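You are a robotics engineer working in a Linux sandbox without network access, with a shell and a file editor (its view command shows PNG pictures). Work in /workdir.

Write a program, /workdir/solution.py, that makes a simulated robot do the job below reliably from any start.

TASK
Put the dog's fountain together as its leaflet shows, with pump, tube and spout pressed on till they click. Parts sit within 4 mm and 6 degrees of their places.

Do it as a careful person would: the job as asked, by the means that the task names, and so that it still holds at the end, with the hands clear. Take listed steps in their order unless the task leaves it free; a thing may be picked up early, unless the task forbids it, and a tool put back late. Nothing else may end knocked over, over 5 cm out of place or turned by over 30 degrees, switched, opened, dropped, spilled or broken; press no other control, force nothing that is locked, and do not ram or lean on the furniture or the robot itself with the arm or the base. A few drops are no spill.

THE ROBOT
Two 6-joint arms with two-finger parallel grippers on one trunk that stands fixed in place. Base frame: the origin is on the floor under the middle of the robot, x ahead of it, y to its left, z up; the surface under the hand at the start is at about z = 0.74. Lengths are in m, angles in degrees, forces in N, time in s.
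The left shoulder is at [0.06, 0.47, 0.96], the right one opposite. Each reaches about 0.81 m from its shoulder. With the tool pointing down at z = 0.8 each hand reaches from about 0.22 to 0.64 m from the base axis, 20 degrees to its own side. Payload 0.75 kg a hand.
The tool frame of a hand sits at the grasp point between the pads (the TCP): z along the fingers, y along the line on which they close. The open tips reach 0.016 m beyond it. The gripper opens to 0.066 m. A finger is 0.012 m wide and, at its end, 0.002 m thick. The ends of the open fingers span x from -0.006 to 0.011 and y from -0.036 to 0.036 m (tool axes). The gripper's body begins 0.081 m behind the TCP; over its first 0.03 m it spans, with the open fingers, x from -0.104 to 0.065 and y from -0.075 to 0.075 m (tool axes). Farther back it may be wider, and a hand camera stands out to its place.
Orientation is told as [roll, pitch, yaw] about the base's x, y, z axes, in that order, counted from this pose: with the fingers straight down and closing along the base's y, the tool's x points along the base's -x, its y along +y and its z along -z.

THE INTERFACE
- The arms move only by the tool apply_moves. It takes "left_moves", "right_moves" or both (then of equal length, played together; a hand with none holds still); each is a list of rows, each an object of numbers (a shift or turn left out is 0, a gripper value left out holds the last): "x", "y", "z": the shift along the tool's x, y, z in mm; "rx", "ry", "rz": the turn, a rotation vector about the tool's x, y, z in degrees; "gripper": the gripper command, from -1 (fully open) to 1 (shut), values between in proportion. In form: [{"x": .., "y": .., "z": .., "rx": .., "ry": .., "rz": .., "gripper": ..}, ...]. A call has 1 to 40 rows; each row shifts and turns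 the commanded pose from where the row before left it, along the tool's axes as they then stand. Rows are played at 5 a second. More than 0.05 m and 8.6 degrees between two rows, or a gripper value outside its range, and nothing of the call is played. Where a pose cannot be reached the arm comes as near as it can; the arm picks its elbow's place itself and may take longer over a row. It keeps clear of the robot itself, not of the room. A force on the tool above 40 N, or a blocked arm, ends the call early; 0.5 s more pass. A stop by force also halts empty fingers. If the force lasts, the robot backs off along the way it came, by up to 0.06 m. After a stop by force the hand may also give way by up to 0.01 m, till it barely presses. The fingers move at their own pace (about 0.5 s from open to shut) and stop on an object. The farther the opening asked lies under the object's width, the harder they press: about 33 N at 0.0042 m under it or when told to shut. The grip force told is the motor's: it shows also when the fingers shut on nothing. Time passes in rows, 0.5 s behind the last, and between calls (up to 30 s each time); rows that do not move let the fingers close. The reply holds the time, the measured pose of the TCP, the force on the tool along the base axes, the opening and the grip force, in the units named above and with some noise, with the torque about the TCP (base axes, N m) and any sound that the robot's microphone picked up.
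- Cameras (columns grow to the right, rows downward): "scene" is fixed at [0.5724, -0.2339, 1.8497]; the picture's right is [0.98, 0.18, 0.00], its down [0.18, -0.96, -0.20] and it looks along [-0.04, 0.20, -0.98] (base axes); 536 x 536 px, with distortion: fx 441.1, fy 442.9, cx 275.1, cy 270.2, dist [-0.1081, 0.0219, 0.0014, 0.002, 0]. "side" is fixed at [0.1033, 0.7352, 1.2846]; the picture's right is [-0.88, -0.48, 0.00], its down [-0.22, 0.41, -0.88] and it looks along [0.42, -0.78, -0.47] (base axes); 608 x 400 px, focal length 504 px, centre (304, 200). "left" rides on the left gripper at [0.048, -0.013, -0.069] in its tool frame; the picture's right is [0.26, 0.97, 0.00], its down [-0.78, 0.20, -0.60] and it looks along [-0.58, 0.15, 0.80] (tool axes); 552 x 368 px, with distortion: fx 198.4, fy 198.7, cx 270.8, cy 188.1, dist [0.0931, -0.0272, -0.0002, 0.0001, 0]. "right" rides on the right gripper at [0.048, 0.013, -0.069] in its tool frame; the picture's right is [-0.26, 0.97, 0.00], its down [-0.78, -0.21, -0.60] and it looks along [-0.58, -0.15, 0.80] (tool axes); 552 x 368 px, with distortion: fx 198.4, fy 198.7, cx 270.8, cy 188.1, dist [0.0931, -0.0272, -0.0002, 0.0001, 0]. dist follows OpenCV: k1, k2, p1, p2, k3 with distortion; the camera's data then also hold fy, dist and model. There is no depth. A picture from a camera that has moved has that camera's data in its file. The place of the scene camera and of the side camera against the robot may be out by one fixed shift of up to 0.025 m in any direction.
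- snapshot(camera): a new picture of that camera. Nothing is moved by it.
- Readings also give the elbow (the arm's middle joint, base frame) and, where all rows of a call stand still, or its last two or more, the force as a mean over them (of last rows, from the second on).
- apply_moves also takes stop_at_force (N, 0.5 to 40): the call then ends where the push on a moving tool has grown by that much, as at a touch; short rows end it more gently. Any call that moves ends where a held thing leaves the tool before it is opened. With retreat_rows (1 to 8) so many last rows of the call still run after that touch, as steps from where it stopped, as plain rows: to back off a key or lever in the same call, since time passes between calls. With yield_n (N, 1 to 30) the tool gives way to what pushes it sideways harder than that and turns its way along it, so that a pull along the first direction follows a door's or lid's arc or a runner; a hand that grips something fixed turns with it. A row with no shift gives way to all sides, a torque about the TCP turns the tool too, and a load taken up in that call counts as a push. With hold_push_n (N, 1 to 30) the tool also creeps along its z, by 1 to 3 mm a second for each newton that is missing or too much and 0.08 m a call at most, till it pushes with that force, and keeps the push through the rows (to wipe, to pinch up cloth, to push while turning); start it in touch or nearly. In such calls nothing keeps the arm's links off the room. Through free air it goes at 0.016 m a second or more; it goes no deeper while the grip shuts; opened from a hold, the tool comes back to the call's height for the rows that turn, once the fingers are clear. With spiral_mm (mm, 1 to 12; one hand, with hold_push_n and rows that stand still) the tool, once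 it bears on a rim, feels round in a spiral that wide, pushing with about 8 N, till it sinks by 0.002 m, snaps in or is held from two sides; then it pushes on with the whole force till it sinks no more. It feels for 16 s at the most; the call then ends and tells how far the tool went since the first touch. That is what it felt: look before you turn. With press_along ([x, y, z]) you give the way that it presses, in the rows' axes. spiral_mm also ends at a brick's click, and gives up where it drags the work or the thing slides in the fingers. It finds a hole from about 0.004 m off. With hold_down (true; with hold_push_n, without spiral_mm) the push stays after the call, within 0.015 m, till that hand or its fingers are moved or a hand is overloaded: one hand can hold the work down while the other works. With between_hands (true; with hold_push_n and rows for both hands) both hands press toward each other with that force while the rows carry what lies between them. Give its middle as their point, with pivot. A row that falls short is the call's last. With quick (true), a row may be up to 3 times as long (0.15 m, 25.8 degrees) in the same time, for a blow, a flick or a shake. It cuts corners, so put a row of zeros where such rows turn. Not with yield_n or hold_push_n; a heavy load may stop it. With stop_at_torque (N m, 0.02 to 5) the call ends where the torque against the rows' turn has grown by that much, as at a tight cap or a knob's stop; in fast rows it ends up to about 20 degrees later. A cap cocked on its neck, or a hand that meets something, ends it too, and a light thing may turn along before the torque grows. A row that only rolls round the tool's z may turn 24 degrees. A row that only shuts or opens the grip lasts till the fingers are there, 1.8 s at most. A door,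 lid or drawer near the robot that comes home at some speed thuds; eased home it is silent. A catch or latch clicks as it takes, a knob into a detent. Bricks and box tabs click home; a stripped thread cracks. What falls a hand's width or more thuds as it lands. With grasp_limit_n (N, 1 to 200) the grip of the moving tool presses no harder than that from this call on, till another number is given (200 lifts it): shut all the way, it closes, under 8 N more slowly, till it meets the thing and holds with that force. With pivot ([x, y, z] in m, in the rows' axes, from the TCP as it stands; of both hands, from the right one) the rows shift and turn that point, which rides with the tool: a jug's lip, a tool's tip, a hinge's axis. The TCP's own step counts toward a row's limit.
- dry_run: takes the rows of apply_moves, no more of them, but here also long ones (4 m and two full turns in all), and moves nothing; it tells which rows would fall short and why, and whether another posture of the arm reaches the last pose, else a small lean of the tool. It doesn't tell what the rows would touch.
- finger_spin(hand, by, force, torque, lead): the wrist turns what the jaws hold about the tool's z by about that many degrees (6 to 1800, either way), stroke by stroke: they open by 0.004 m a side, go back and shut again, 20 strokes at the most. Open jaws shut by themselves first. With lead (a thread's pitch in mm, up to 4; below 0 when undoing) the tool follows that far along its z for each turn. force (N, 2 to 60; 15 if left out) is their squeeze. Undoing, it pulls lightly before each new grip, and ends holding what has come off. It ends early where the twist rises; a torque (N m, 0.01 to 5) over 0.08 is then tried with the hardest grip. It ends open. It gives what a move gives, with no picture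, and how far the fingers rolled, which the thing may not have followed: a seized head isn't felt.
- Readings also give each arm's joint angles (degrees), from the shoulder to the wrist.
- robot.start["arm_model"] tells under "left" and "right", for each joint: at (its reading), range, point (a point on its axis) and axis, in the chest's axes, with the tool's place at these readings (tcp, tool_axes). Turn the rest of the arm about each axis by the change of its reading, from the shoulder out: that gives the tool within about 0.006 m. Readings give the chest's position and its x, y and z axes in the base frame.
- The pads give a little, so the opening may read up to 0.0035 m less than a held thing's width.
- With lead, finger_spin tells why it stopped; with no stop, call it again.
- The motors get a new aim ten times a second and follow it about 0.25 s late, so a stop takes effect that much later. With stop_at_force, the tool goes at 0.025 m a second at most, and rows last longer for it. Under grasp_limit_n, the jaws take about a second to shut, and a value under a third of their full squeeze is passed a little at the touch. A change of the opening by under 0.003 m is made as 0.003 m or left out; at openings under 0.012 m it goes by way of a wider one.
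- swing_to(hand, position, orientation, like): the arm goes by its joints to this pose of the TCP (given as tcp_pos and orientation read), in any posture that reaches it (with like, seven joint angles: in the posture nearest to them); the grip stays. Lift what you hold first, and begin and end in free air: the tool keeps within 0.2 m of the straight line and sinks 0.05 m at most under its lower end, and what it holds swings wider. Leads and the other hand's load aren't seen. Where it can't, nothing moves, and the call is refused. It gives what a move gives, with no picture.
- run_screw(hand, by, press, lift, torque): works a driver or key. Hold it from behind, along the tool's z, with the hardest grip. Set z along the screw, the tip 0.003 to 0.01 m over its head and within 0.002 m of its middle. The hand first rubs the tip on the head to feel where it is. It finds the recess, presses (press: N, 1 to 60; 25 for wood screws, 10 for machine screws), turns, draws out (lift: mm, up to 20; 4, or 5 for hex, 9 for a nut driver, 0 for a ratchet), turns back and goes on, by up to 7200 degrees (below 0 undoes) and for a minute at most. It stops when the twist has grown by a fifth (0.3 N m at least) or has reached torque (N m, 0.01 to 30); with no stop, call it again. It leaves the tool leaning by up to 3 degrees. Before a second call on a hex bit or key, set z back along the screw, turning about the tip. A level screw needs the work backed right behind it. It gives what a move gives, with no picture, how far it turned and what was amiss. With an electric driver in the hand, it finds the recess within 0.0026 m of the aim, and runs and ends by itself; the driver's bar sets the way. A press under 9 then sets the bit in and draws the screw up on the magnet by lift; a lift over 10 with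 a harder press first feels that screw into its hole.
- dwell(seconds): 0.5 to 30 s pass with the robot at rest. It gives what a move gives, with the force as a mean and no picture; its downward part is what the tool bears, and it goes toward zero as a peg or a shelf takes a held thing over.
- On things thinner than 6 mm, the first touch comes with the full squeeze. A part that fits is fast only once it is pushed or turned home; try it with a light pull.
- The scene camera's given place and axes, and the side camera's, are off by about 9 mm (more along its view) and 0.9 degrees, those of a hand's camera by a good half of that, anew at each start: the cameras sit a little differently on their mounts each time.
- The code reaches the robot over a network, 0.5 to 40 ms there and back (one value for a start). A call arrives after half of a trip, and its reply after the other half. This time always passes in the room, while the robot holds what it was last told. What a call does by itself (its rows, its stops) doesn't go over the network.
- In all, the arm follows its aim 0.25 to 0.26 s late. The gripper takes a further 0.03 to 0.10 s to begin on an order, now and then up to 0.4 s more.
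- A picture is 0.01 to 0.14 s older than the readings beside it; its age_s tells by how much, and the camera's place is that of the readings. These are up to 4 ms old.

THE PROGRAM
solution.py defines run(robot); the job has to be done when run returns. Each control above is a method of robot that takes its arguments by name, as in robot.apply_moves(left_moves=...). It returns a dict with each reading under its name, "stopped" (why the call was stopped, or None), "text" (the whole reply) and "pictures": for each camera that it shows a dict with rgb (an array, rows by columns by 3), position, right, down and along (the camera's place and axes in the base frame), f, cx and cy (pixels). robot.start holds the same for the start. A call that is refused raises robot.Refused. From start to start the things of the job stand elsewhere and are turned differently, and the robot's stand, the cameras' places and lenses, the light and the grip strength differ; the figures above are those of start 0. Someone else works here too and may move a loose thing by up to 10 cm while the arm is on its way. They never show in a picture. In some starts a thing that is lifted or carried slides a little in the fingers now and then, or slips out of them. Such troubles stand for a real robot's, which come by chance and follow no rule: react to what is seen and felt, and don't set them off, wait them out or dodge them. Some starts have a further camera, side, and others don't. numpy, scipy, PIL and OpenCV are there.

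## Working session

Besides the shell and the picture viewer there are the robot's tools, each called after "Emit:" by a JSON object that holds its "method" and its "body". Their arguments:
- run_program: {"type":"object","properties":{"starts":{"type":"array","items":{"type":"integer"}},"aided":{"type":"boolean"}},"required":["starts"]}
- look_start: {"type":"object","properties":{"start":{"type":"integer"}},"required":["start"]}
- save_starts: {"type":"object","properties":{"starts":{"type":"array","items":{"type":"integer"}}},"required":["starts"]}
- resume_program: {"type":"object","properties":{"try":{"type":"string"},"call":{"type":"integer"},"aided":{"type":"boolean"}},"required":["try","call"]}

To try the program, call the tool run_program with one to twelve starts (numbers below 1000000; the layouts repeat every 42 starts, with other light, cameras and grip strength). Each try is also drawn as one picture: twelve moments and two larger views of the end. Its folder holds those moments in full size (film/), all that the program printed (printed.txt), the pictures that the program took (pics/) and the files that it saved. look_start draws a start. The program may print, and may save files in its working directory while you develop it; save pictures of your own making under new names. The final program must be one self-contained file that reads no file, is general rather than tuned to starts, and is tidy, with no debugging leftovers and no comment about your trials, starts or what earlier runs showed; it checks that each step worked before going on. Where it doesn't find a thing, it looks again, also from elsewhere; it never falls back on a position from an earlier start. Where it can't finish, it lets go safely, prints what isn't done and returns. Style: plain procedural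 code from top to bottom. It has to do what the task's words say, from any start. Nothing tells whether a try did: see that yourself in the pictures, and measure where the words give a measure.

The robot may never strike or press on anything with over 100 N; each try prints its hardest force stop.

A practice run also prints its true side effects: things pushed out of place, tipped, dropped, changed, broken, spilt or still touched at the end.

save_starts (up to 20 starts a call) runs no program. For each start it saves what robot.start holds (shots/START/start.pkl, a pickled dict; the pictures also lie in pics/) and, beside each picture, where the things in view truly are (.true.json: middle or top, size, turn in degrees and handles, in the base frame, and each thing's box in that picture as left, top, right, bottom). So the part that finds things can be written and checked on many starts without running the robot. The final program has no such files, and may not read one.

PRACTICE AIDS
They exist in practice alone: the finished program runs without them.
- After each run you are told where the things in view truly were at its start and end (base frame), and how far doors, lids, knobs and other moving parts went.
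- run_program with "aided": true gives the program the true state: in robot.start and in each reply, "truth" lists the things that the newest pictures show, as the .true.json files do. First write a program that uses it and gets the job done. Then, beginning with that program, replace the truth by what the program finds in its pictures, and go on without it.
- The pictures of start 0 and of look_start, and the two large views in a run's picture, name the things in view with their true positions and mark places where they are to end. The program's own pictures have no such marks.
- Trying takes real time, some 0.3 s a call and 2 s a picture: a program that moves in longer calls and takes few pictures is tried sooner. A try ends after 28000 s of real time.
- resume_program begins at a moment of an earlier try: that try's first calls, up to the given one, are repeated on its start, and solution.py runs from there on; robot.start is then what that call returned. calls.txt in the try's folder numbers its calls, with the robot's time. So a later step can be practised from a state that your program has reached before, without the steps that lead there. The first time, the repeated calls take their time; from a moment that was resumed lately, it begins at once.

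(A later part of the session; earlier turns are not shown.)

```bash
cd /workdir; ls; ls work work/src; wc -l work/src/*; cat work/src/p9_act.py
```

```text
pics
runs
shots
solution.py
start0
work
work:
__pycache__
a.png
b.png
brief.py
build.py
cal_007_start10.pkl
cal_007_start11.pkl
calfit.py
cases.py
d23.py
dbg.py
dev.py
drops.txt
e.py
ed.py
exp.py
final.py
fit.py
full_exp.py
geo.py
held.py
hook_drop.py
hook_ring.py
hook_ring2.py
ims0.pkl
lib.py
list.txt
m0.png
m12.png
m18.png
m24.png
m6.png
mont.py
o1.txt
o2.txt
plate.pkl
plot.py
poses1.pkl
rec.py
relerr.py
rep.py
resume.txt
rows.pkl
scat.py
sheet.py
show.py
slip0.pkl
slip1.pkl
src
src_030
src_032
src_038
src_040
src_044
src_046
src_047
src_049
src_055
src_056
stats.py
stub.py
t.py
t2.py
t3.py
tbar.py
tbar2.py
tboot.py
tf2.py
tf3.py
tfall.py
tfind.py
tlost.py
tnoise.py
tnudge.py
tplan.py
tpress.py
tscene.py
tslip.py
twedge.py

work/src:
p0_head.py
p1_arm.py
p2_shapes.py
p3_vision.py
p4_estimate.py
p5_find.py
p6_travel.py
p7_plan.py
p8_look.py
p9_act.py
   131 work/src/p0_head.py
   260 work/src/p1_arm.py
   175 work/src/p2_shapes.py
   154 work/src/p3_vision.py
   182 work/src/p4_estimate.py
   280 work/src/p5_find.py
    58 work/src/p6_travel.py
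   302 work/src/p7_plan.py
   223 work/src/p8_look.py
   343 work/src/p9_act.py
  2108 total
# ---------------------------------------------------------------- handling

# Where to try for an opening that was missed. Pictures leave most doubt along the tool's x.
GROPING = np.array([(0, 0, 0), (-2, 0, 0), (2, 0, 0), (0.5, 1.5, 0), (-0.5, -1.5, 0),
                    (-4, 0, 0), (4, 0, 0), (-2, 1.7, 0), (2, -1.7, 0)]) * MM


def fumble(name, tool, reason, imagined=False):
    """Give up a grasp with the tool at this pose, and shun it from now on. If nothing was there,
    or after a second failure at one place, the part is searched for afresh."""
    world.shunned.append(tool)
    place = middle_of(kind_of(name), place_of(name))
    world.parts[name].seen = False
    if imagined:
        refute(name)
    elif name != "basin" and any(other == name and np.linalg.norm(place - earlier) < 0.05 for other, earlier in world.fumbles):
        lose(name)
    world.fumbles.append((name, place))
    raise Trouble(reason)


def approach(hand, name, grasp):
    """Bring the open jaws down round a thing, looking on the way."""
    take_turn(hand)
    set_jaws(hand, opening_for(name))
    planned = place_of(name) @ grasp
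    above = corners_of(name)[:, 2].max() - apply(planned, PINCH)[2] + 0.014
    travel(hand, raised(planned, above + 0.025))
    for height in (above + 0.025, above):
        # From here, a part that has fallen over may well be hidden.
        if not (look(hand, name) or is_askew(place_of(name))) or gap_between(place_of(name) @ grasp, planned)[0] > 0.02:
            fumble(name, planned, f"the {name} is not where it was")
        goal = place_of(name) @ grasp
        if height > above:
            glide(hand, raised(goal, above), 0.01)
        if not (free := settle(hand, raised(goal, above), PINCH, 1.5 * MM, 4 * MM)):
            break
    if not free or sink(hand, goal, PINCH, 2 * MM) > 5 * MM:
        fumble(name, goal, f"the fingers do not get down round the {name}")
    settle(hand, goal, PINCH, 0.9 * MM, 1.2 * MM)


def is_held(hand, name):
    """The opening tells; as the jaws stop short on the foam, there the squeeze or the picture has to."""
    if name == "ring":
        return world.arms[hand].squeeze > 0.4 or world.parts[name].seen
    return abs(world.arms[hand].width + 1.2 * MM - FITTINGS[kind_of(name)].width) < 3 * MM


def pick_up(hand, name, grasp):
    fitting = FITTINGS[kind_of(name)]
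    approach(hand, name, grasp)
    if name == "ring":
        # The foam is only nipped; the jaws take a while to come to rest on it.
        set_jaws(hand, 0.05, grasp_limit_n=1.5)
        take_readings(world.robot.dwell(seconds=2.5))
    else:
        set_jaws(hand, 0, grasp_limit_n=200)
    if not is_held(hand, name):
        empty = world.arms[hand].width < 1.5 * MM
        set_jaws(hand, opening_for(name))
        fumble(name, tool_pose(hand), f"the fingers did not get hold of the {name}", empty and is_askew(place_of(name)))
    held = inverse(tool_pose(hand)) @ place_of(name)
    held = shifted(held, [0, -apply(held, [0, 0, fitting.grip])[1], 0])
    world.source = place_of(name)
    new_stay(name, held, CREEP, hand)
    glide(hand, raised(tool_pose(hand), 0.02), 0.005)
    rise(hand)
    check_hold(hand, name, np.r_[np.array([0.6, 0.4, 2.5]) * MM, np.array([1.5, 3, 3]) * DEG])


def check_hold(hand, name, deviation=CREEP):
    """Look at the part in a hand, and make sure that it is still there."""
    loosen(world.parts[name], deviation)
    look(hand, name)
    if not is_held(hand, name):
        raise Trouble(f"the {name} has slipped in the fingers")


def look_at_fountain(hand):
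    """Take the fountain's place afresh, as this hand sees it from where it is."""
    loosen(world.parts["basin"], doubt(1.5, 1, 1, 0.7))
    if name := held_by(hand):
        loosen(world.parts[name], CREEP)
    look(hand, *filter(None, [name]), fountain_top())
    if not world.parts["basin"].seen:
        raise Trouble("the basin is not where it was")


def let_go(hand, name):
    """Open the jaws and draw the hand straight up."""
    pose = place_of(name)
    set_jaws(hand, opening_for(name))
    glide(hand, raised(tool_pose(hand), SHAPES[kind_of(name)].height * (name != "basin") / 2 + 0.04), 0.01)
    return pose


def set_down(hand, name, spots=()):
    """Put the part in a hand down on the board: at one of these poses, or else wherever that can be done."""
    plans = (plan_release(hand, name, choice) for choice in chain([spots], askew_places(name), [[world.source]]))
    if not (plan := next(filter(None, plans), None)):
        raise Trouble(f"there is no room to set the {name} down")
    travel(hand, raised(plan.target @ inverse(world.parts[name].pose), 0.03))
    loosen(world.parts[name], CREEP)
    look(hand, name)
    goal, foot = plan.target @ inverse(world.parts[name].pose), world.parts[name].pose[:3, 3]
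    glide(hand, raised(goal, 0.018), 0.01)
    sink(hand, goal, foot, -4 * MM)
    relax(hand)
    loosen(new_stay(name, let_go(hand, name), SHIFTS[0]), SHIFTS[0])
    look(hand, name)


def shift_basin(plan):
    """Pinch the basin's wall, lift that side a little and slide it over the board."""
    hand = plan.hand
    approach(hand, "basin", plan.grasp)
    set_jaws(hand, 0, grasp_limit_n=200)
    if not 1.5 * MM < world.arms[hand].width < 9 * MM:
        raise Trouble("the fingers did not get hold of the basin")
    goal = plan.target @ inverse(place_of("basin")) @ tool_pose(hand)
    glide(hand, raised(tool_pose(hand), 0.012), 0.004)
    glide(hand, raised(goal, 0.012), 0.01)
    lead = np.zeros(3)
    for _ in range(2):
        lead += (goal[:3, 3] - tool_pose(hand)[:3, 3]) * [0.9, 0.9, 0]
        follow(hand, [shifted(raised(goal, 0.012), lead)])
    glide(hand, raised(tool_pose(hand), goal[2, 3] - tool_pose(hand)[2, 3]), 0.004)
    new_stay("basin", resting("basin", tool_pose(hand) @ inverse(goal) @ plan.target)[0], doubt(8, 0.3, 0.2, 5))
    let_go(hand, "basin")
    look(hand, "basin")


def aim(name, seat):
    """The tool's pose that brings the held part to its seat, in line with what it goes onto."""
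    mate = FITTINGS[kind_of(name)].mate
    pose = place_of("basin") @ seat
    if mate != "basin":
        top = [seat[0, 3], 0, SHAPES[mate].height]
        off = apply(place_of(mate), top) - apply(place_of("basin") @ FITTINGS[mate].seats[0], top)
        pose = shifted(pose, off * [1, 1, 0])
    return pose @ inverse(world.parts[name].pose)


def feed_in(hand, name, seat, offset):
    """Line the held part up above each opening and lower it. Returns how high above its seat it came to rest."""
    fitting, large = FITTINGS[kind_of(name)], not SHAPES[kind_of(name)].round
    for number, entry in enumerate(fitting.entries):
        if number == 0:
            glide(hand, raised(aim(name, seat), entry + 9 * MM), 0.01)
            check_hold(hand, name)
            goal, foot = shifted(aim(name, seat), offset), world.parts[name].pose[:3, 3]
        elif (height := sink(hand, goal, foot, entry + 7 * MM)) > entry + 10 * MM:
            return height
        settle(hand, raised(goal, entry + 5 * MM), foot, 1.5 * MM if number else 0.5 * MM, 2 * MM, (0.4 if large else 3) * DEG)
    return twist_on(hand, goal, foot, entry) if name == "ring" else sink(hand, goal, foot, -4 * MM)


def twist_on(hand, goal, foot, entry):
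    """The nipped ring is too narrow for the pump: let it round out at the mouth, and twist it down in loose jaws."""
    sink(hand, goal, foot, entry - 1.5 * MM)
    settle(hand, raised(goal, entry - MM), foot, MM, 2.5 * MM, 5 * DEG)
    set_jaws(hand, 0.0545, grasp_limit_n=200)
    take_readings(world.robot.dwell(seconds=1))
    for height, twist in ((19, 8), (14, -8), (9, 8), (6, 0)):
        axes = about_z(twist * DEG) @ goal[:3, :3]
        nudge(hand, pose_of(apply(goal, foot) + [0, 0, height * MM] - axes @ foot, axes), foot, free=False)
    return 0


def press_home(hand, name, seat, clicks):
    """Push harder and harder till the click. The wrist leans against any drift to the side."""
    q, start, foot = world.arms[hand].q.copy(), tool_pose(hand), world.parts[name].pose[:3, 3]
    middle = apply(between(start, aim(name, seat), 0.5), PINCH)
    for force in range(9, 40, 3):
        now = apply(tool_pose(hand), PINCH)
        drift = now - middle
        astray = np.hypot(*drift[:2]) > 4.5 * MM or drift[2] < -8 * MM or gap_between(start, tool_pose(hand))[1] > 7 * DEG
        if world.clicks > clicks or astray:
            break
        q[[3, 4]] -= 0.5 * np.linalg.solve(jacobian(hand, q, now)[:2, [3, 4]], drift[:2])
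        bear_down(hand, q, foot, force)
    return world.clicks > clicks


def insert(hand, name, seat):
    """Put the part in a hand into its seat."""
    fitting, clicks = FITTINGS[kind_of(name)], world.clicks
    travel(hand, raised(aim(name, seat), max(fitting.entries[0] + 0.025, 0.06)))
    if SHAPES[kind_of(name)].round:
        look_at_fountain(hand)
    if not any(feed_in(hand, name, seat, about_z(yaw_of(tool_pose(hand))) @ offset) < fitting.home for offset in GROPING):
        raise Trouble(f"the {name} does not go in")
    clicked = fitting.clicks and press_home(hand, name, seat, clicks)
    if name != "ring":
        relax(hand)
    if fitting.clicks and not clicked:
        raise Trouble(f"the {name} does not click")
    let_go(hand, name)
    confirm(hand, name, seat)


def off_seat(pose, seat):
    """How far a part is beside and above its seat, both given in the basin's frame."""
    off = apply(pose, [0, 0, 0.01]) - apply(seat, [0, 0, 0.01])
    return np.hypot(off[0], off[1]), abs(off[2])


def confirm(hand, name, seat):
    """Count a part as fitted if it has clicked or is seen to sit in its seat; else it is loose again."""
    seat = pose_of(seat[:3, 3])
    if FITTINGS[kind_of(name)].clicks:
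        new_stay(name, seat, doubt(0.3, 0.5, 0.5, 0.1), "basin")
    else:
        loosen(world.parts["basin"], doubt(2, 1, 1, 1))
        if name == "ring":
            free_ring(hand)
        new_stay(name, seat, doubt(2, 3, 3, 2), "basin")
        if not (look(hand, name) or look_at(hand, name)):
            lose(name)
            raise Trouble(f"the {name} is not in its seat")
        stay = world.parts[name]
        if max(off_seat(stay.pose, seat)) > 3.4 * MM or tilt_of(stay.pose) > 6 * DEG:
            new_stay(name, place_of(name), doubt(2, 2, 3, 2)).seen = True
            raise Trouble(f"the {name} does not sit right")
        stay.guess, stay.weight = seat, np.diag(doubt(1.2, 1, 0.5, 1) ** -2)
        solve()
    world.done.append(name)


def free_ring(hand):
    """As long as the ring is seen to be wedged on the pump, stroke it level with the shut fingers."""
    for _ in range(4):
        if not look_for_wedge(hand):
            return
        if not (poses := plan_stroke(hand)):
            break
        set_jaws(hand, 0, grasp_limit_n=200)
        travel(hand, raised(poses[0], 0.025))
        settle(hand, raised(poses[0], 0.012), FINGERTIPS, 1.2 * MM, 3 * MM, 5 * DEG)
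        for pose in poses:
            nudge(hand, pose, FINGERTIPS, free=False)
        glide(hand, raised(tool_pose(hand), 0.055), 0.01)
        set_jaws(hand, OPEN)
    raise Trouble("the ring is wedged on the pump")


# ---------------------------------------------------------------- the job

def fetch(name):
    """Take a part in the hand that can fit it, or else do what makes that possible."""
    fitting, place = FITTINGS[kind_of(name)], place_of(name)
    if name in ("pump", "ring", "tube", "tray") and not any(map(over_basin, loose_parts()[1:])):
        coming = ORDER[ORDER.index(name):3 if name != "tray" else None]
        if plan := plan_shift(coming, 1.5 if name in ("pump", "tray") else 5):
            return shift_basin(plan)
    plan = plan_fitting(name, place)
    moved, relay = name, None
    if tilt_of(place) > (35 if plan and name != "tube" else 10) * DEG:
        relay = plan_righting(name, 0) or plan_righting(name, 4 * MM) or plan_righting(name, 8 * MM)
    elif plan is None or plan.cost > 6 + fitting.relay:
        relay = plan_relay(name, plan.cost if plan else np.inf)
        if not (plan or relay):
            moved, relay = plan_clearing()
    if relay:
        pick_up(relay.hand, moved, relay.grasp)
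        return set_down(relay.hand, moved, [relay.target])
    if plan is None:
        raise Trouble(f"there is no way to bring the {name} to its seat")
    if not SHAPES[kind_of(name)].round and not over_basin(name):
        # The part will hide the basin, so look at that first from where the hand will then be.
        take_turn(plan.hand)
        tools = np.array([plan.target @ pose_of(0, about_z(yaw)) @ plan.grasp for yaw in (0, np.pi)])
        travel(plan.hand, raised(tools[np.argmin(effort(plan.hand, tools))], fitting.entries[0] + 0.02))
        look_at_fountain(plan.hand)
    pick_up(plan.hand, name, plan.grasp)


def over_basin(name):
    return beyond_footprint("basin", place_of("basin"), place_of(name)[:3, 3]) < 0


def advance(name):
    """One move on the way to having this part in its place."""
    if "peg" not in world.parts:
        get_bearings()
    survey()
    pose = inverse(place_of("basin")) @ place_of(name)
    for seat in free_seats(name):
        beside, above = off_seat(pose, seat)
        seated = max(beside, above) < 3 * MM and tilt_of(pose) < 5 * DEG and not FITTINGS[kind_of(name)].clicks
        if seated or name == "ring" and beside < 0.025:
            look_at(hand := nearest_hand(place_of(name)[:3, 3]), name, distance=0.16)
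            return confirm(hand, name, seat)
    fetch(name)
    if (hand := world.parts[name].base) in HANDS:
        if plan := plan_release(hand, name, [place_of("basin") @ seat for seat in free_seats(name)]):
            return insert(hand, name, inverse(place_of("basin")) @ plan.target)
        world.shunned.append(world.source @ inverse(world.parts[name].pose))
        raise Trouble(f"the {name} cannot be fitted as it is held")


def regroup():
    """After a mishap: put down what a hand still holds, and lift both hands clear."""
    for hand, arm in world.arms.items():
        if (name := held_by(hand)) and (arm.width < 1.5 * MM or (name == "ring" or arm.adrift) and not is_held(hand, name)):
            lose(name)
        if name := held_by(hand):
            look(hand, name)
            set_down(hand, name)
        elif arm.width < 0.01:
            set_jaws(hand, opening_for("basin"))
        rise(hand)
        set_jaws(hand, OPEN)


def attempt(step, *arguments):
    try:
        step(*arguments)
    except (Trouble, world.robot.Refused, np.linalg.LinAlgError) as trouble:
        print(f"Trouble: {trouble}.")
        return False
    return True


def build():
    for name in ORDER[len(world.done):]:
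        for _ in range(10):
            if name not in world.done and not attempt(advance, name) and not any(attempt(regroup) for _ in range(3)):
                break
        if name not in world.done:
            break
    for hand in HANDS:
        attempt(set_jaws, hand, OPEN)
        attempt(park, hand)
    left = [name for name in ORDER if name not in world.done]
    print(f"Not fitted: {', '.join(left)}." if left else "The fountain is put together.")


def run(robot):
    world.robot = robot
    start_knowledge(robot.start)
    build()
```

```bash
cd /workdir; cat runs/056_start38/printed.txt; tail -75 runs/056_start38/calls.txt | cut -c1-260
```

```text
The fountain is put together.
387 474.2 s apply_moves
388 475.2 s apply_moves
389 476.1 s apply_moves
390 477.1 s apply_moves
391 478.1 s apply_moves
392 479.0 s apply_moves
393 479.9 s apply_moves
394 480.9 s apply_moves
395 481.6 s apply_moves
396 482.7 s apply_moves
397 483.6 s apply_moves
398 484.5 s apply_moves
399 485.5 s apply_moves
400 486.4 s apply_moves
401 487.3 s apply_moves
402 488.3 s apply_moves
403 490.0 s apply_moves
404 491.0 s dwell
405 491.1 s snapshot
406 495.9 s apply_moves
407 497.0 s dwell
408 497.0 s snapshot
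409 498.0 s apply_moves
410 501.1 s apply_moves
411 502.7 s apply_moves
412 503.7 s dwell
413 503.8 s snapshot
414 505.2 s apply_moves
415 506.1 s apply_moves
416 507.1 s apply_moves
417 508.0 s apply_moves
418 508.9 s apply_moves
419 510.0 s dwell
420 510.0 s snapshot
421 511.2 s apply_moves
422 512.2 s apply_moves
423 513.1 s apply_moves
424 514.1 s apply_moves
425 515.0 s apply_moves
426 515.7 s apply_moves
427 516.7 s apply_moves
428 518.1 s apply_moves
429 519.7 s apply_moves
430 521.4 s apply_moves
431 522.4 s dwell
432 522.5 s snapshot
433 525.6 s apply_moves
434 526.6 s dwell
435 526.6 s snapshot
436 528.7 s apply_moves
437 529.8 s dwell
438 529.8 s snapshot
439 531.0 s apply_moves
440 531.9 s apply_moves
441 532.9 s apply_moves
442 533.8 s apply_moves
443 534.7 s apply_moves
444 535.7 s apply_moves
445 536.6 s apply_moves
446 537.5 s apply_moves
447 538.5 s apply_moves
448 539.4 s apply_moves
449 540.4 s apply_moves
450 541.3 s apply_moves
451 542.2 s apply_moves
452 543.2 s apply_moves
453 544.1 s apply_moves
454 545.0 s apply_moves
455 546.0 s apply_moves
456 546.9 s apply_moves
457 547.8 s apply_moves
458 549.6 s apply_moves
459 550.3 s apply_moves
460 551.2 s apply_moves
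461 555.6 s apply_moves
```

```bash
cd /workdir/work; cat src/p0_head.py src/p1_arm.py
```

```text
"""Puts the dog's fountain together: pump, foam ring, tube, tray, two filters, plate and spout.

The parts are found by fitting their shapes to pictures of the scene camera and the hands' cameras. The same
fits tell the errors of the arms. Each part is picked up, lined up over its seat and lowered or pressed home;
it counts as fitted once it has clicked or is seen to sit right. The basin is slid to where the arms reach it.

Lengths are in metres and angles in radians. A pose is a 4 x 4 matrix in the base frame.
"""
from itertools import chain, cycle
from types import SimpleNamespace

import cv2
import numpy as np
from scipy.linalg import block_diag

DEG = np.pi / 180
MM = 0.001
HANDS = ("left", "right")

# All that the program knows; run() fills it in.
world = SimpleNamespace()


class Trouble(Exception):
    """A step did not work out."""


# ---------------------------------------------------------------- geometry

def turn(vector):
    return cv2.Rodrigues(np.array(vector, float))[0]


def turn_vector(matrix):
    return cv2.Rodrigues(np.ascontiguousarray(matrix))[0].ravel()


def about_x(angle):
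    c, s = np.cos(angle), np.sin(angle)
    return np.array([[1, 0, 0], [0, c, -s], [0, s, c]])


def about_y(angle):
    c, s = np.cos(angle), np.sin(angle)
    return np.array([[c, 0, s], [0, 1, 0], [-s, 0, c]])


def about_z(angle):
    c, s = np.cos(angle), np.sin(angle)
    return np.array([[c, -s, 0], [s, c, 0], [0, 0, 1]])


def pose_of(position, axes=None):
    pose = np.eye(4)
    pose[:3, 3] = position
    if axes is not None:
        pose[:3, :3] = axes
    return pose


def inverse(pose):
    return pose_of(-pose[:3, :3].T @ pose[:3, 3], pose[:3, :3].T)


def apply(pose, points):
    return np.asarray(points) @ pose[:3, :3].T + pose[:3, 3]


def shifted(pose, shift):
    moved = pose.copy()
    moved[..., :3, 3] += shift
    return moved


def raised(pose, height):
    return shifted(pose, [0, 0, height])


def unit(vectors):
    return vectors / (np.linalg.norm(vectors, axis=-1, keepdims=True) + 1e-12)


def wrap(angle, period=2 * np.pi):
    return (angle + period / 2) % period - period / 2


def yaw_of(pose):
    return np.arctan2(pose[1, 0], pose[0, 0])


def tilt_of(pose):
    return np.arccos(np.clip(pose[2, 2], -1, 1))


def is_askew(pose):
    return tilt_of(pose) > 10 * DEG


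def pose_from(step):
    """The pose of a small step: three shifts and a rotation vector."""
    return pose_of(step[:3], turn(step[3:]))


def step_from(pose):
    return np.r_[pose[:3, 3], turn_vector(pose[:3, :3])]


def adjoint(pose):
    """Carries a small step from the frame that the pose describes into the frame that it is given in."""
    x, y, z = pose[:3, 3]
    matrix = np.zeros((6, 6))
    matrix[:3, :3] = matrix[3:, 3:] = pose[:3, :3]
    matrix[:3, 3:] = np.array([[0, -z, y], [z, 0, -x], [-y, x, 0]]) @ pose[:3, :3]
    return matrix


def squared(axes):
    """The rotation nearest to a matrix."""
    left, _, right = np.linalg.svd(axes)
    return left @ right


def between(first, second, share):
    swing = turn_vector(second[:3, :3] @ first[:3, :3].T)
    return pose_of(first[:3, 3] + share * (second[:3, 3] - first[:3, 3]), turn(share * swing) @ first[:3, :3])


def gap_between(first, second):
    """Distance and angle from one pose to another."""
    cosine = (np.sum(first[:3, :3] * second[:3, :3]) - 1) / 2
    return np.linalg.norm(first[:3, 3] - second[:3, 3]), np.arccos(np.clip(cosine, -1, 1))

# ---------------------------------------------------------------- the arms

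SHOULDER = {"left": np.array([0.06, 0.47, 0.96]), "right": np.array([0.06, -0.47, 0.96])}
UPPER_ARM, FOREARM, HAND_LENGTH = 0.3058, 0.300, 0.1997
REACH = 0.594                                        # from shoulder to wrist, with the elbow still bent
STIFFNESS = np.array([43, 265, 227, 10.4, 37, 10.4])  # of the joints, N m per radian
POINTING_DOWN = np.diag([-1.0, 1.0, -1.0])
OPEN = 0.066
TIP = 0.016                                          # the fingertips reach this far beyond the TCP
FINGERTIPS = np.array([2 * MM, 0, TIP])
PINCH = np.array([2, 0, 8]) * MM                     # the middle of the fingertips' faces, in the tool's frame


def links(hand, q):
    """The tool's pose at the joint angles q, with the axis of each joint and a point on it."""
    waist = about_z(q[0])
    fore = waist @ about_y(q[1] + q[2])
    rolled = fore @ about_z(q[3])
    axes = rolled @ about_y(q[4]) @ about_z(q[5])
    elbow = SHOULDER[hand] + UPPER_ARM * (waist @ about_y(q[1]))[:, 2]
    wrist = elbow + FOREARM * fore[:, 2]
    joint_axes = np.array([waist[:, 2], waist[:, 1], waist[:, 1], fore[:, 2], rolled[:, 1], axes[:, 2]])
    points = np.array([SHOULDER[hand], SHOULDER[hand], elbow, wrist, wrist, wrist])
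    return pose_of(wrist + HAND_LENGTH * axes[:, 2], axes), joint_axes, points


def wrist_at(hand, pose):
    """From the shoulder to the wrist; this and the next functions also take whole arrays of poses."""
    return pose[..., :3, 3] - HAND_LENGTH * pose[..., :3, 2] - SHOULDER[hand]


def solve_joints(hand, pose):
    x, y, z = np.moveaxis(wrist_at(hand, pose), -1, 0)
    elbow = np.arccos(np.clip((x * x + y * y + z * z - UPPER_ARM ** 2 - FOREARM ** 2) / (2 * UPPER_ARM * FOREARM), -1, 1))
    waist = np.arctan2(y, x)
    shoulder = np.arctan2(np.hypot(x, y), z) - np.arctan2(FOREARM * np.sin(elbow), UPPER_ARM + FOREARM * np.cos(elbow))
    x, y, z = np.moveaxis(pose[..., :3, :3], (-2, -1), (0, 1))
    x, y = x * np.cos(waist) + y * np.sin(waist), y * np.cos(waist) - x * np.sin(waist)
    x, z = x * np.cos(shoulder + elbow) - z * np.sin(shoulder + elbow), z * np.cos(shoulder + elbow) + x * np.sin(shoulder + elbow)
    return np.stack([waist, shoulder, elbow, np.arctan2(y[2], x[2]), np.arccos(np.clip(z[2], -1, 1)), np.arctan2(z[1], -z[0])], axis=-1)


def joints_for(hand, pose):
    """The joint readings at which the tool truly has this pose."""
    error = world.arms[hand].error
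    return solve_joints(hand, shifted(pose, -error[6:9])) - error[:6]


def stretch(hand, pose):
    """The distance from the shoulder to the wrist that a pose asks for, as the arm reads it."""
    error = world.arms[hand].error
    beyond = np.linalg.norm(wrist_at(hand, pose) - error[6:9], axis=-1) - UPPER_ARM - FOREARM
    elbow = joints_for(hand, pose)[..., 2]
    return np.sqrt(UPPER_ARM ** 2 + FOREARM ** 2 + 2 * UPPER_ARM * FOREARM * np.cos(elbow)) + np.maximum(beyond, 0)


def reachable(hand, pose, slack=0.0):
    _, shoulder, _, roll, pitch, spin = np.moveaxis(joints_for(hand, pose) / DEG, -1, 0)
    length = stretch(hand, pose)
    beyond = np.max([shoulder - 77.5, abs(roll) - 80, 14 - pitch, pitch - 120, abs(spin) - 160], axis=0)
    return (0.24 - slack < length) & (length < REACH + slack) & (beyond < 500 * slack)


def tool_pose(hand, q=None):
    """Where the tool truly is, given what has been learnt of the arm's errors."""
    arm = world.arms[hand]
    return shifted(links(hand, (arm.q if q is None else q) + arm.error[:6])[0], arm.error[6:9])


def jacobian(hand, q, point):
    """Shift and turn of a point that rides with the tool, per radian of each joint."""
    error = world.arms[hand].error
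    _, axes, points = links(hand, q + error[:6])
    return np.hstack([np.cross(axes, point - error[6:9] - points), axes]).T


def within_reach(hand, pose):
    """The pose, drawn toward the shoulder as far as needed."""
    inward = -unit(wrist_at(hand, pose) * [1, 1, 0])
    for _ in range(4):
        pose = shifted(pose, inward * max(0, stretch(hand, pose) - REACH))
    return pose


def bearing(hand, point):
    return np.arctan2(point[1] - SHOULDER[hand][1], point[0] - SHOULDER[hand][0])


def hand_axes(heading, lean=0.0):
    """Tool axes with the jaws closing level and across the heading, the fingers leaning along it."""
    return about_z(heading) @ about_y(-lean) @ POINTING_DOWN


def listen(reply):
    world.clicks += any(line.startswith("heard") and ("snap" in line or "click" in line) for line in reply["text"].splitlines())


def take_readings(reply):
    for hand, arm in world.arms.items():
        roll, pitch, yaw = np.array(reply[hand + "_orientation"]) * DEG
        axes = about_z(yaw) @ about_y(pitch) @ about_x(roll) @ POINTING_DOWN
        arm.q = solve_joints(hand, pose_of(reply[hand + "_tcp_pos"], axes))
        arm.angles = reply[hand + "_joint angles"]
        arm.width, arm.squeeze = reply[hand + "_gripper_width"], reply[hand + "_grip_force"]
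    listen(reply)


def leads(hand, q):
    """How far the command has to lead each joint when it turns backward (row 0) or forward (row 1)."""
    upper, fore = np.sin(q[1]), np.sin(q[1] + q[2])
    return world.arms[hand].trim + DEG * np.array([
        [-0.25, -0.25 - 1.55 * upper - 0.76 * fore, -1.15, -0.08, -0.1, -0.3],
        [0.2, 0.1 - 0.62 * upper - 0.1 * fore, -0.12, 0.08, 0.1, 0.3]])


def play(hand, commands, rest=0):
    """Send joint commands as rows of apply_moves."""
    arm = world.arms[hand]
    poses, width = [links(hand, arm.command)[0]], arm.width
    for command in commands:
        first, goal = poses[-1], links(hand, command)[0]
        distance, angle = gap_between(first, goal)
        count = int(max(distance / 0.048, angle / (8.3 * DEG))) + 1
        poses += [between(first, goal, (i + 1) / count) for i in range(count)]
    steps = [step_from(inverse(first) @ second) / np.repeat([MM, DEG], 3) for first, second in zip(poses, poses[1:])]
    rows = [dict(zip(("x", "y", "z", "rx", "ry", "rz"), step.tolist())) for step in steps] + [{}] * rest
    for first in range(0, len(rows), 40):
        reply = world.robot.apply_moves(**{hand + "_moves": rows[first:first + 40]})
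        take_readings(reply)
        if reply["stopped"]:
            arm.command, arm.adrift = arm.q.copy(), True
            if "left the tool" in reply["stopped"] and abs(arm.width - width) < 3 * MM:
                # The jaws have not shut, so the part may only have crept; the next picture will tell.
                nearest = np.argmin([np.abs(command - arm.q).sum() for command in commands])
                return play(hand, commands[nearest:], rest)
            if "measured" not in reply["stopped"]:
                anchor(hand)
            raise Trouble(f"the {hand} arm {reply['stopped']}")
    arm.command = np.array(commands[-1])


def anchor(hand):
    """Swing to where the arm is, in free air; its command, which a stop sets adrift, is then known exactly."""
    arm = world.arms[hand]
    command = arm.q + leads(hand, arm.q).mean(0)
    pose = links(hand, command)[0]
    axes = pose[:3, :3] @ POINTING_DOWN
    angles = np.array([np.arctan2(axes[2, 1], axes[2, 2]), -np.arcsin(axes[2, 0]), yaw_of(axes)]) / DEG
    arm.adrift = False
    take_readings(world.robot.swing_to(hand=hand, position=pose[:3, 3].tolist(), orientation=angles.tolist(),
                                       like=list(arm.angles)))
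    arm.command = command


def follow(hand, poses):
    """Go through poses, with each joint's command leading by its friction and sag."""
    arm = world.arms[hand]
    commands, last = [], arm.q
    for pose in poses:
        q = joints_for(hand, pose)
        moving = np.abs(q - last) > 0.12 * DEG
        arm.forward = np.where(moving, q > last, arm.forward)
        last = np.where(moving, q, last)
        lead = leads(hand, q)
        commands.append(q + np.where(arm.forward, lead[1], lead[0]))
    play(hand, commands)


def straight(first, second, step=0.03):
    distance, angle = gap_between(first, second)
    count = int(max(distance / step, angle / (6 * DEG))) + 1
    return [between(first, second, (i + 1) / count) for i in range(count)]


def glide(hand, goal, step=0.03):
    follow(hand, [within_reach(hand, pose) for pose in straight(tool_pose(hand), goal, step)])


def nudge(hand, goal, point, lift=True, free=True):
    """One fine correction of a point on the tool. The wrist has little friction and does the sideways
    part; the shoulder does the height; waist and elbow rest."""
    arm = world.arms[hand]
    now = tool_pose(hand)
    miss = apply(goal, point) - apply(now, point)
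    twist = turn_vector(goal[:3, :3] @ now[:3, :3].T)[2]
    rates = jacobian(hand, arm.q, apply(now, point))
    used, rows = ([1, 3, 4, 5], [0, 1, 2, 5]) if lift else ([3, 4, 5], [0, 1, 5])
    wanted = arm.q.copy()
    wanted[used] += np.linalg.solve(rates[rows][:, used], np.r_[miss, 0, 0, twist][rows])
    lead = leads(hand, arm.q)
    command = wanted + lead.mean(0)
    if lift:
        arm.forward[1] = wanted[1] > arm.q[1]
        command[1] = wanted[1] + lead[int(arm.forward[1]), 1]
    # The robot ignores very small changes of its aim; a short roll to and fro makes it take them.
    play(hand, [command + [0, 0, 0, 0, 0, 1.3 * DEG], command])
    if free:
        off = np.clip(wanted - arm.q, -0.6 * DEG, 0.6 * DEG)
        arm.trim += off * [0.5, 0, 0.5, 0.2, 0.2, 0.2]
        arm.trim[int(arm.forward[1]), 1] += 0.4 * off[1] * lift
        arm.trim = np.clip(arm.trim, -DEG, DEG)


def settle(hand, goal, point, across, height=1.5 * MM, twist=2 * DEG):
    """Correct until a point on the tool is where the goal has it. Returns False if something is in the way."""
    arm, far = world.arms[hand], 0
    for count in range(12):
        now = tool_pose(hand)
        miss = apply(goal, point) - apply(now, point)
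        off = joints_for(hand, goal) - arm.q
        far = far + 1 if np.linalg.norm(miss) > 0.012 else 0
        if far > 4:
            return False
        if count < 3 and max(abs(off[0]) / 0.4, abs(off[2]) / 0.8) > DEG:
            follow(hand, [goal])
            off = np.clip(joints_for(hand, goal) - arm.q, -DEG, DEG)
            arm.trim[arm.forward[:3].astype(int), [0, 1, 2]] += 0.5 * off[:3]
        elif np.hypot(miss[0], miss[1]) > across or abs(miss[2]) > height or abs(yaw_of(goal @ inverse(now))) > twist:
            nudge(hand, goal, point, lift=abs(miss[2]) > 0.7 * height)
        else:
            break
    return True


def sink(hand, goal, point, floor):
    """Go down over the goal in short steps, to the height `floor` above it or till something bears the hand.
    Returns the height at which it came to rest."""
    def height():
        return (apply(tool_pose(hand), point) - apply(goal, point))[2]

    stalls = 0
    while (before := height()) > floor + 1.5 * MM and stalls < (3 if before > 2 * MM else 1):
        step = min(before - floor, 7 * MM) if stalls == 0 else (3 + 3.5 * stalls) * MM
        nudge(hand, raised(goal, before - step), point, free=False)
        stalls = 0 if before - height() > min(step / 3, 1.5 * MM) else stalls + 1
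    return height()


def bear_down(hand, q, point, force):
    """Push straight down through a point on the tool, with the joints holding these angles."""
    lead = leads(hand, q)
    command = q + lead.mean(0) - force * jacobian(hand, world.arms[hand].q, apply(tool_pose(hand), point))[2] / STIFFNESS
    command[1] += (lead[1, 1] - lead[0, 1]) / 2
    play(hand, [command], rest=1)


def relax(hand):
    """Take the load off what the hand touches."""
    bear_down(hand, world.arms[hand].q, PINCH, 0)


def set_jaws(hand, width, **limit):
    arm = world.arms[hand]
    q, command, row = arm.q, arm.command, {"gripper": float(np.clip(1 - 2 * width / OPEN, -1, 1))}
    reply = world.robot.apply_moves(**{hand + "_moves": [row]}, **limit)
    take_readings(reply)
    if reply["stopped"]:
        arm.command, arm.adrift = q, True
        play(hand, [command])
```

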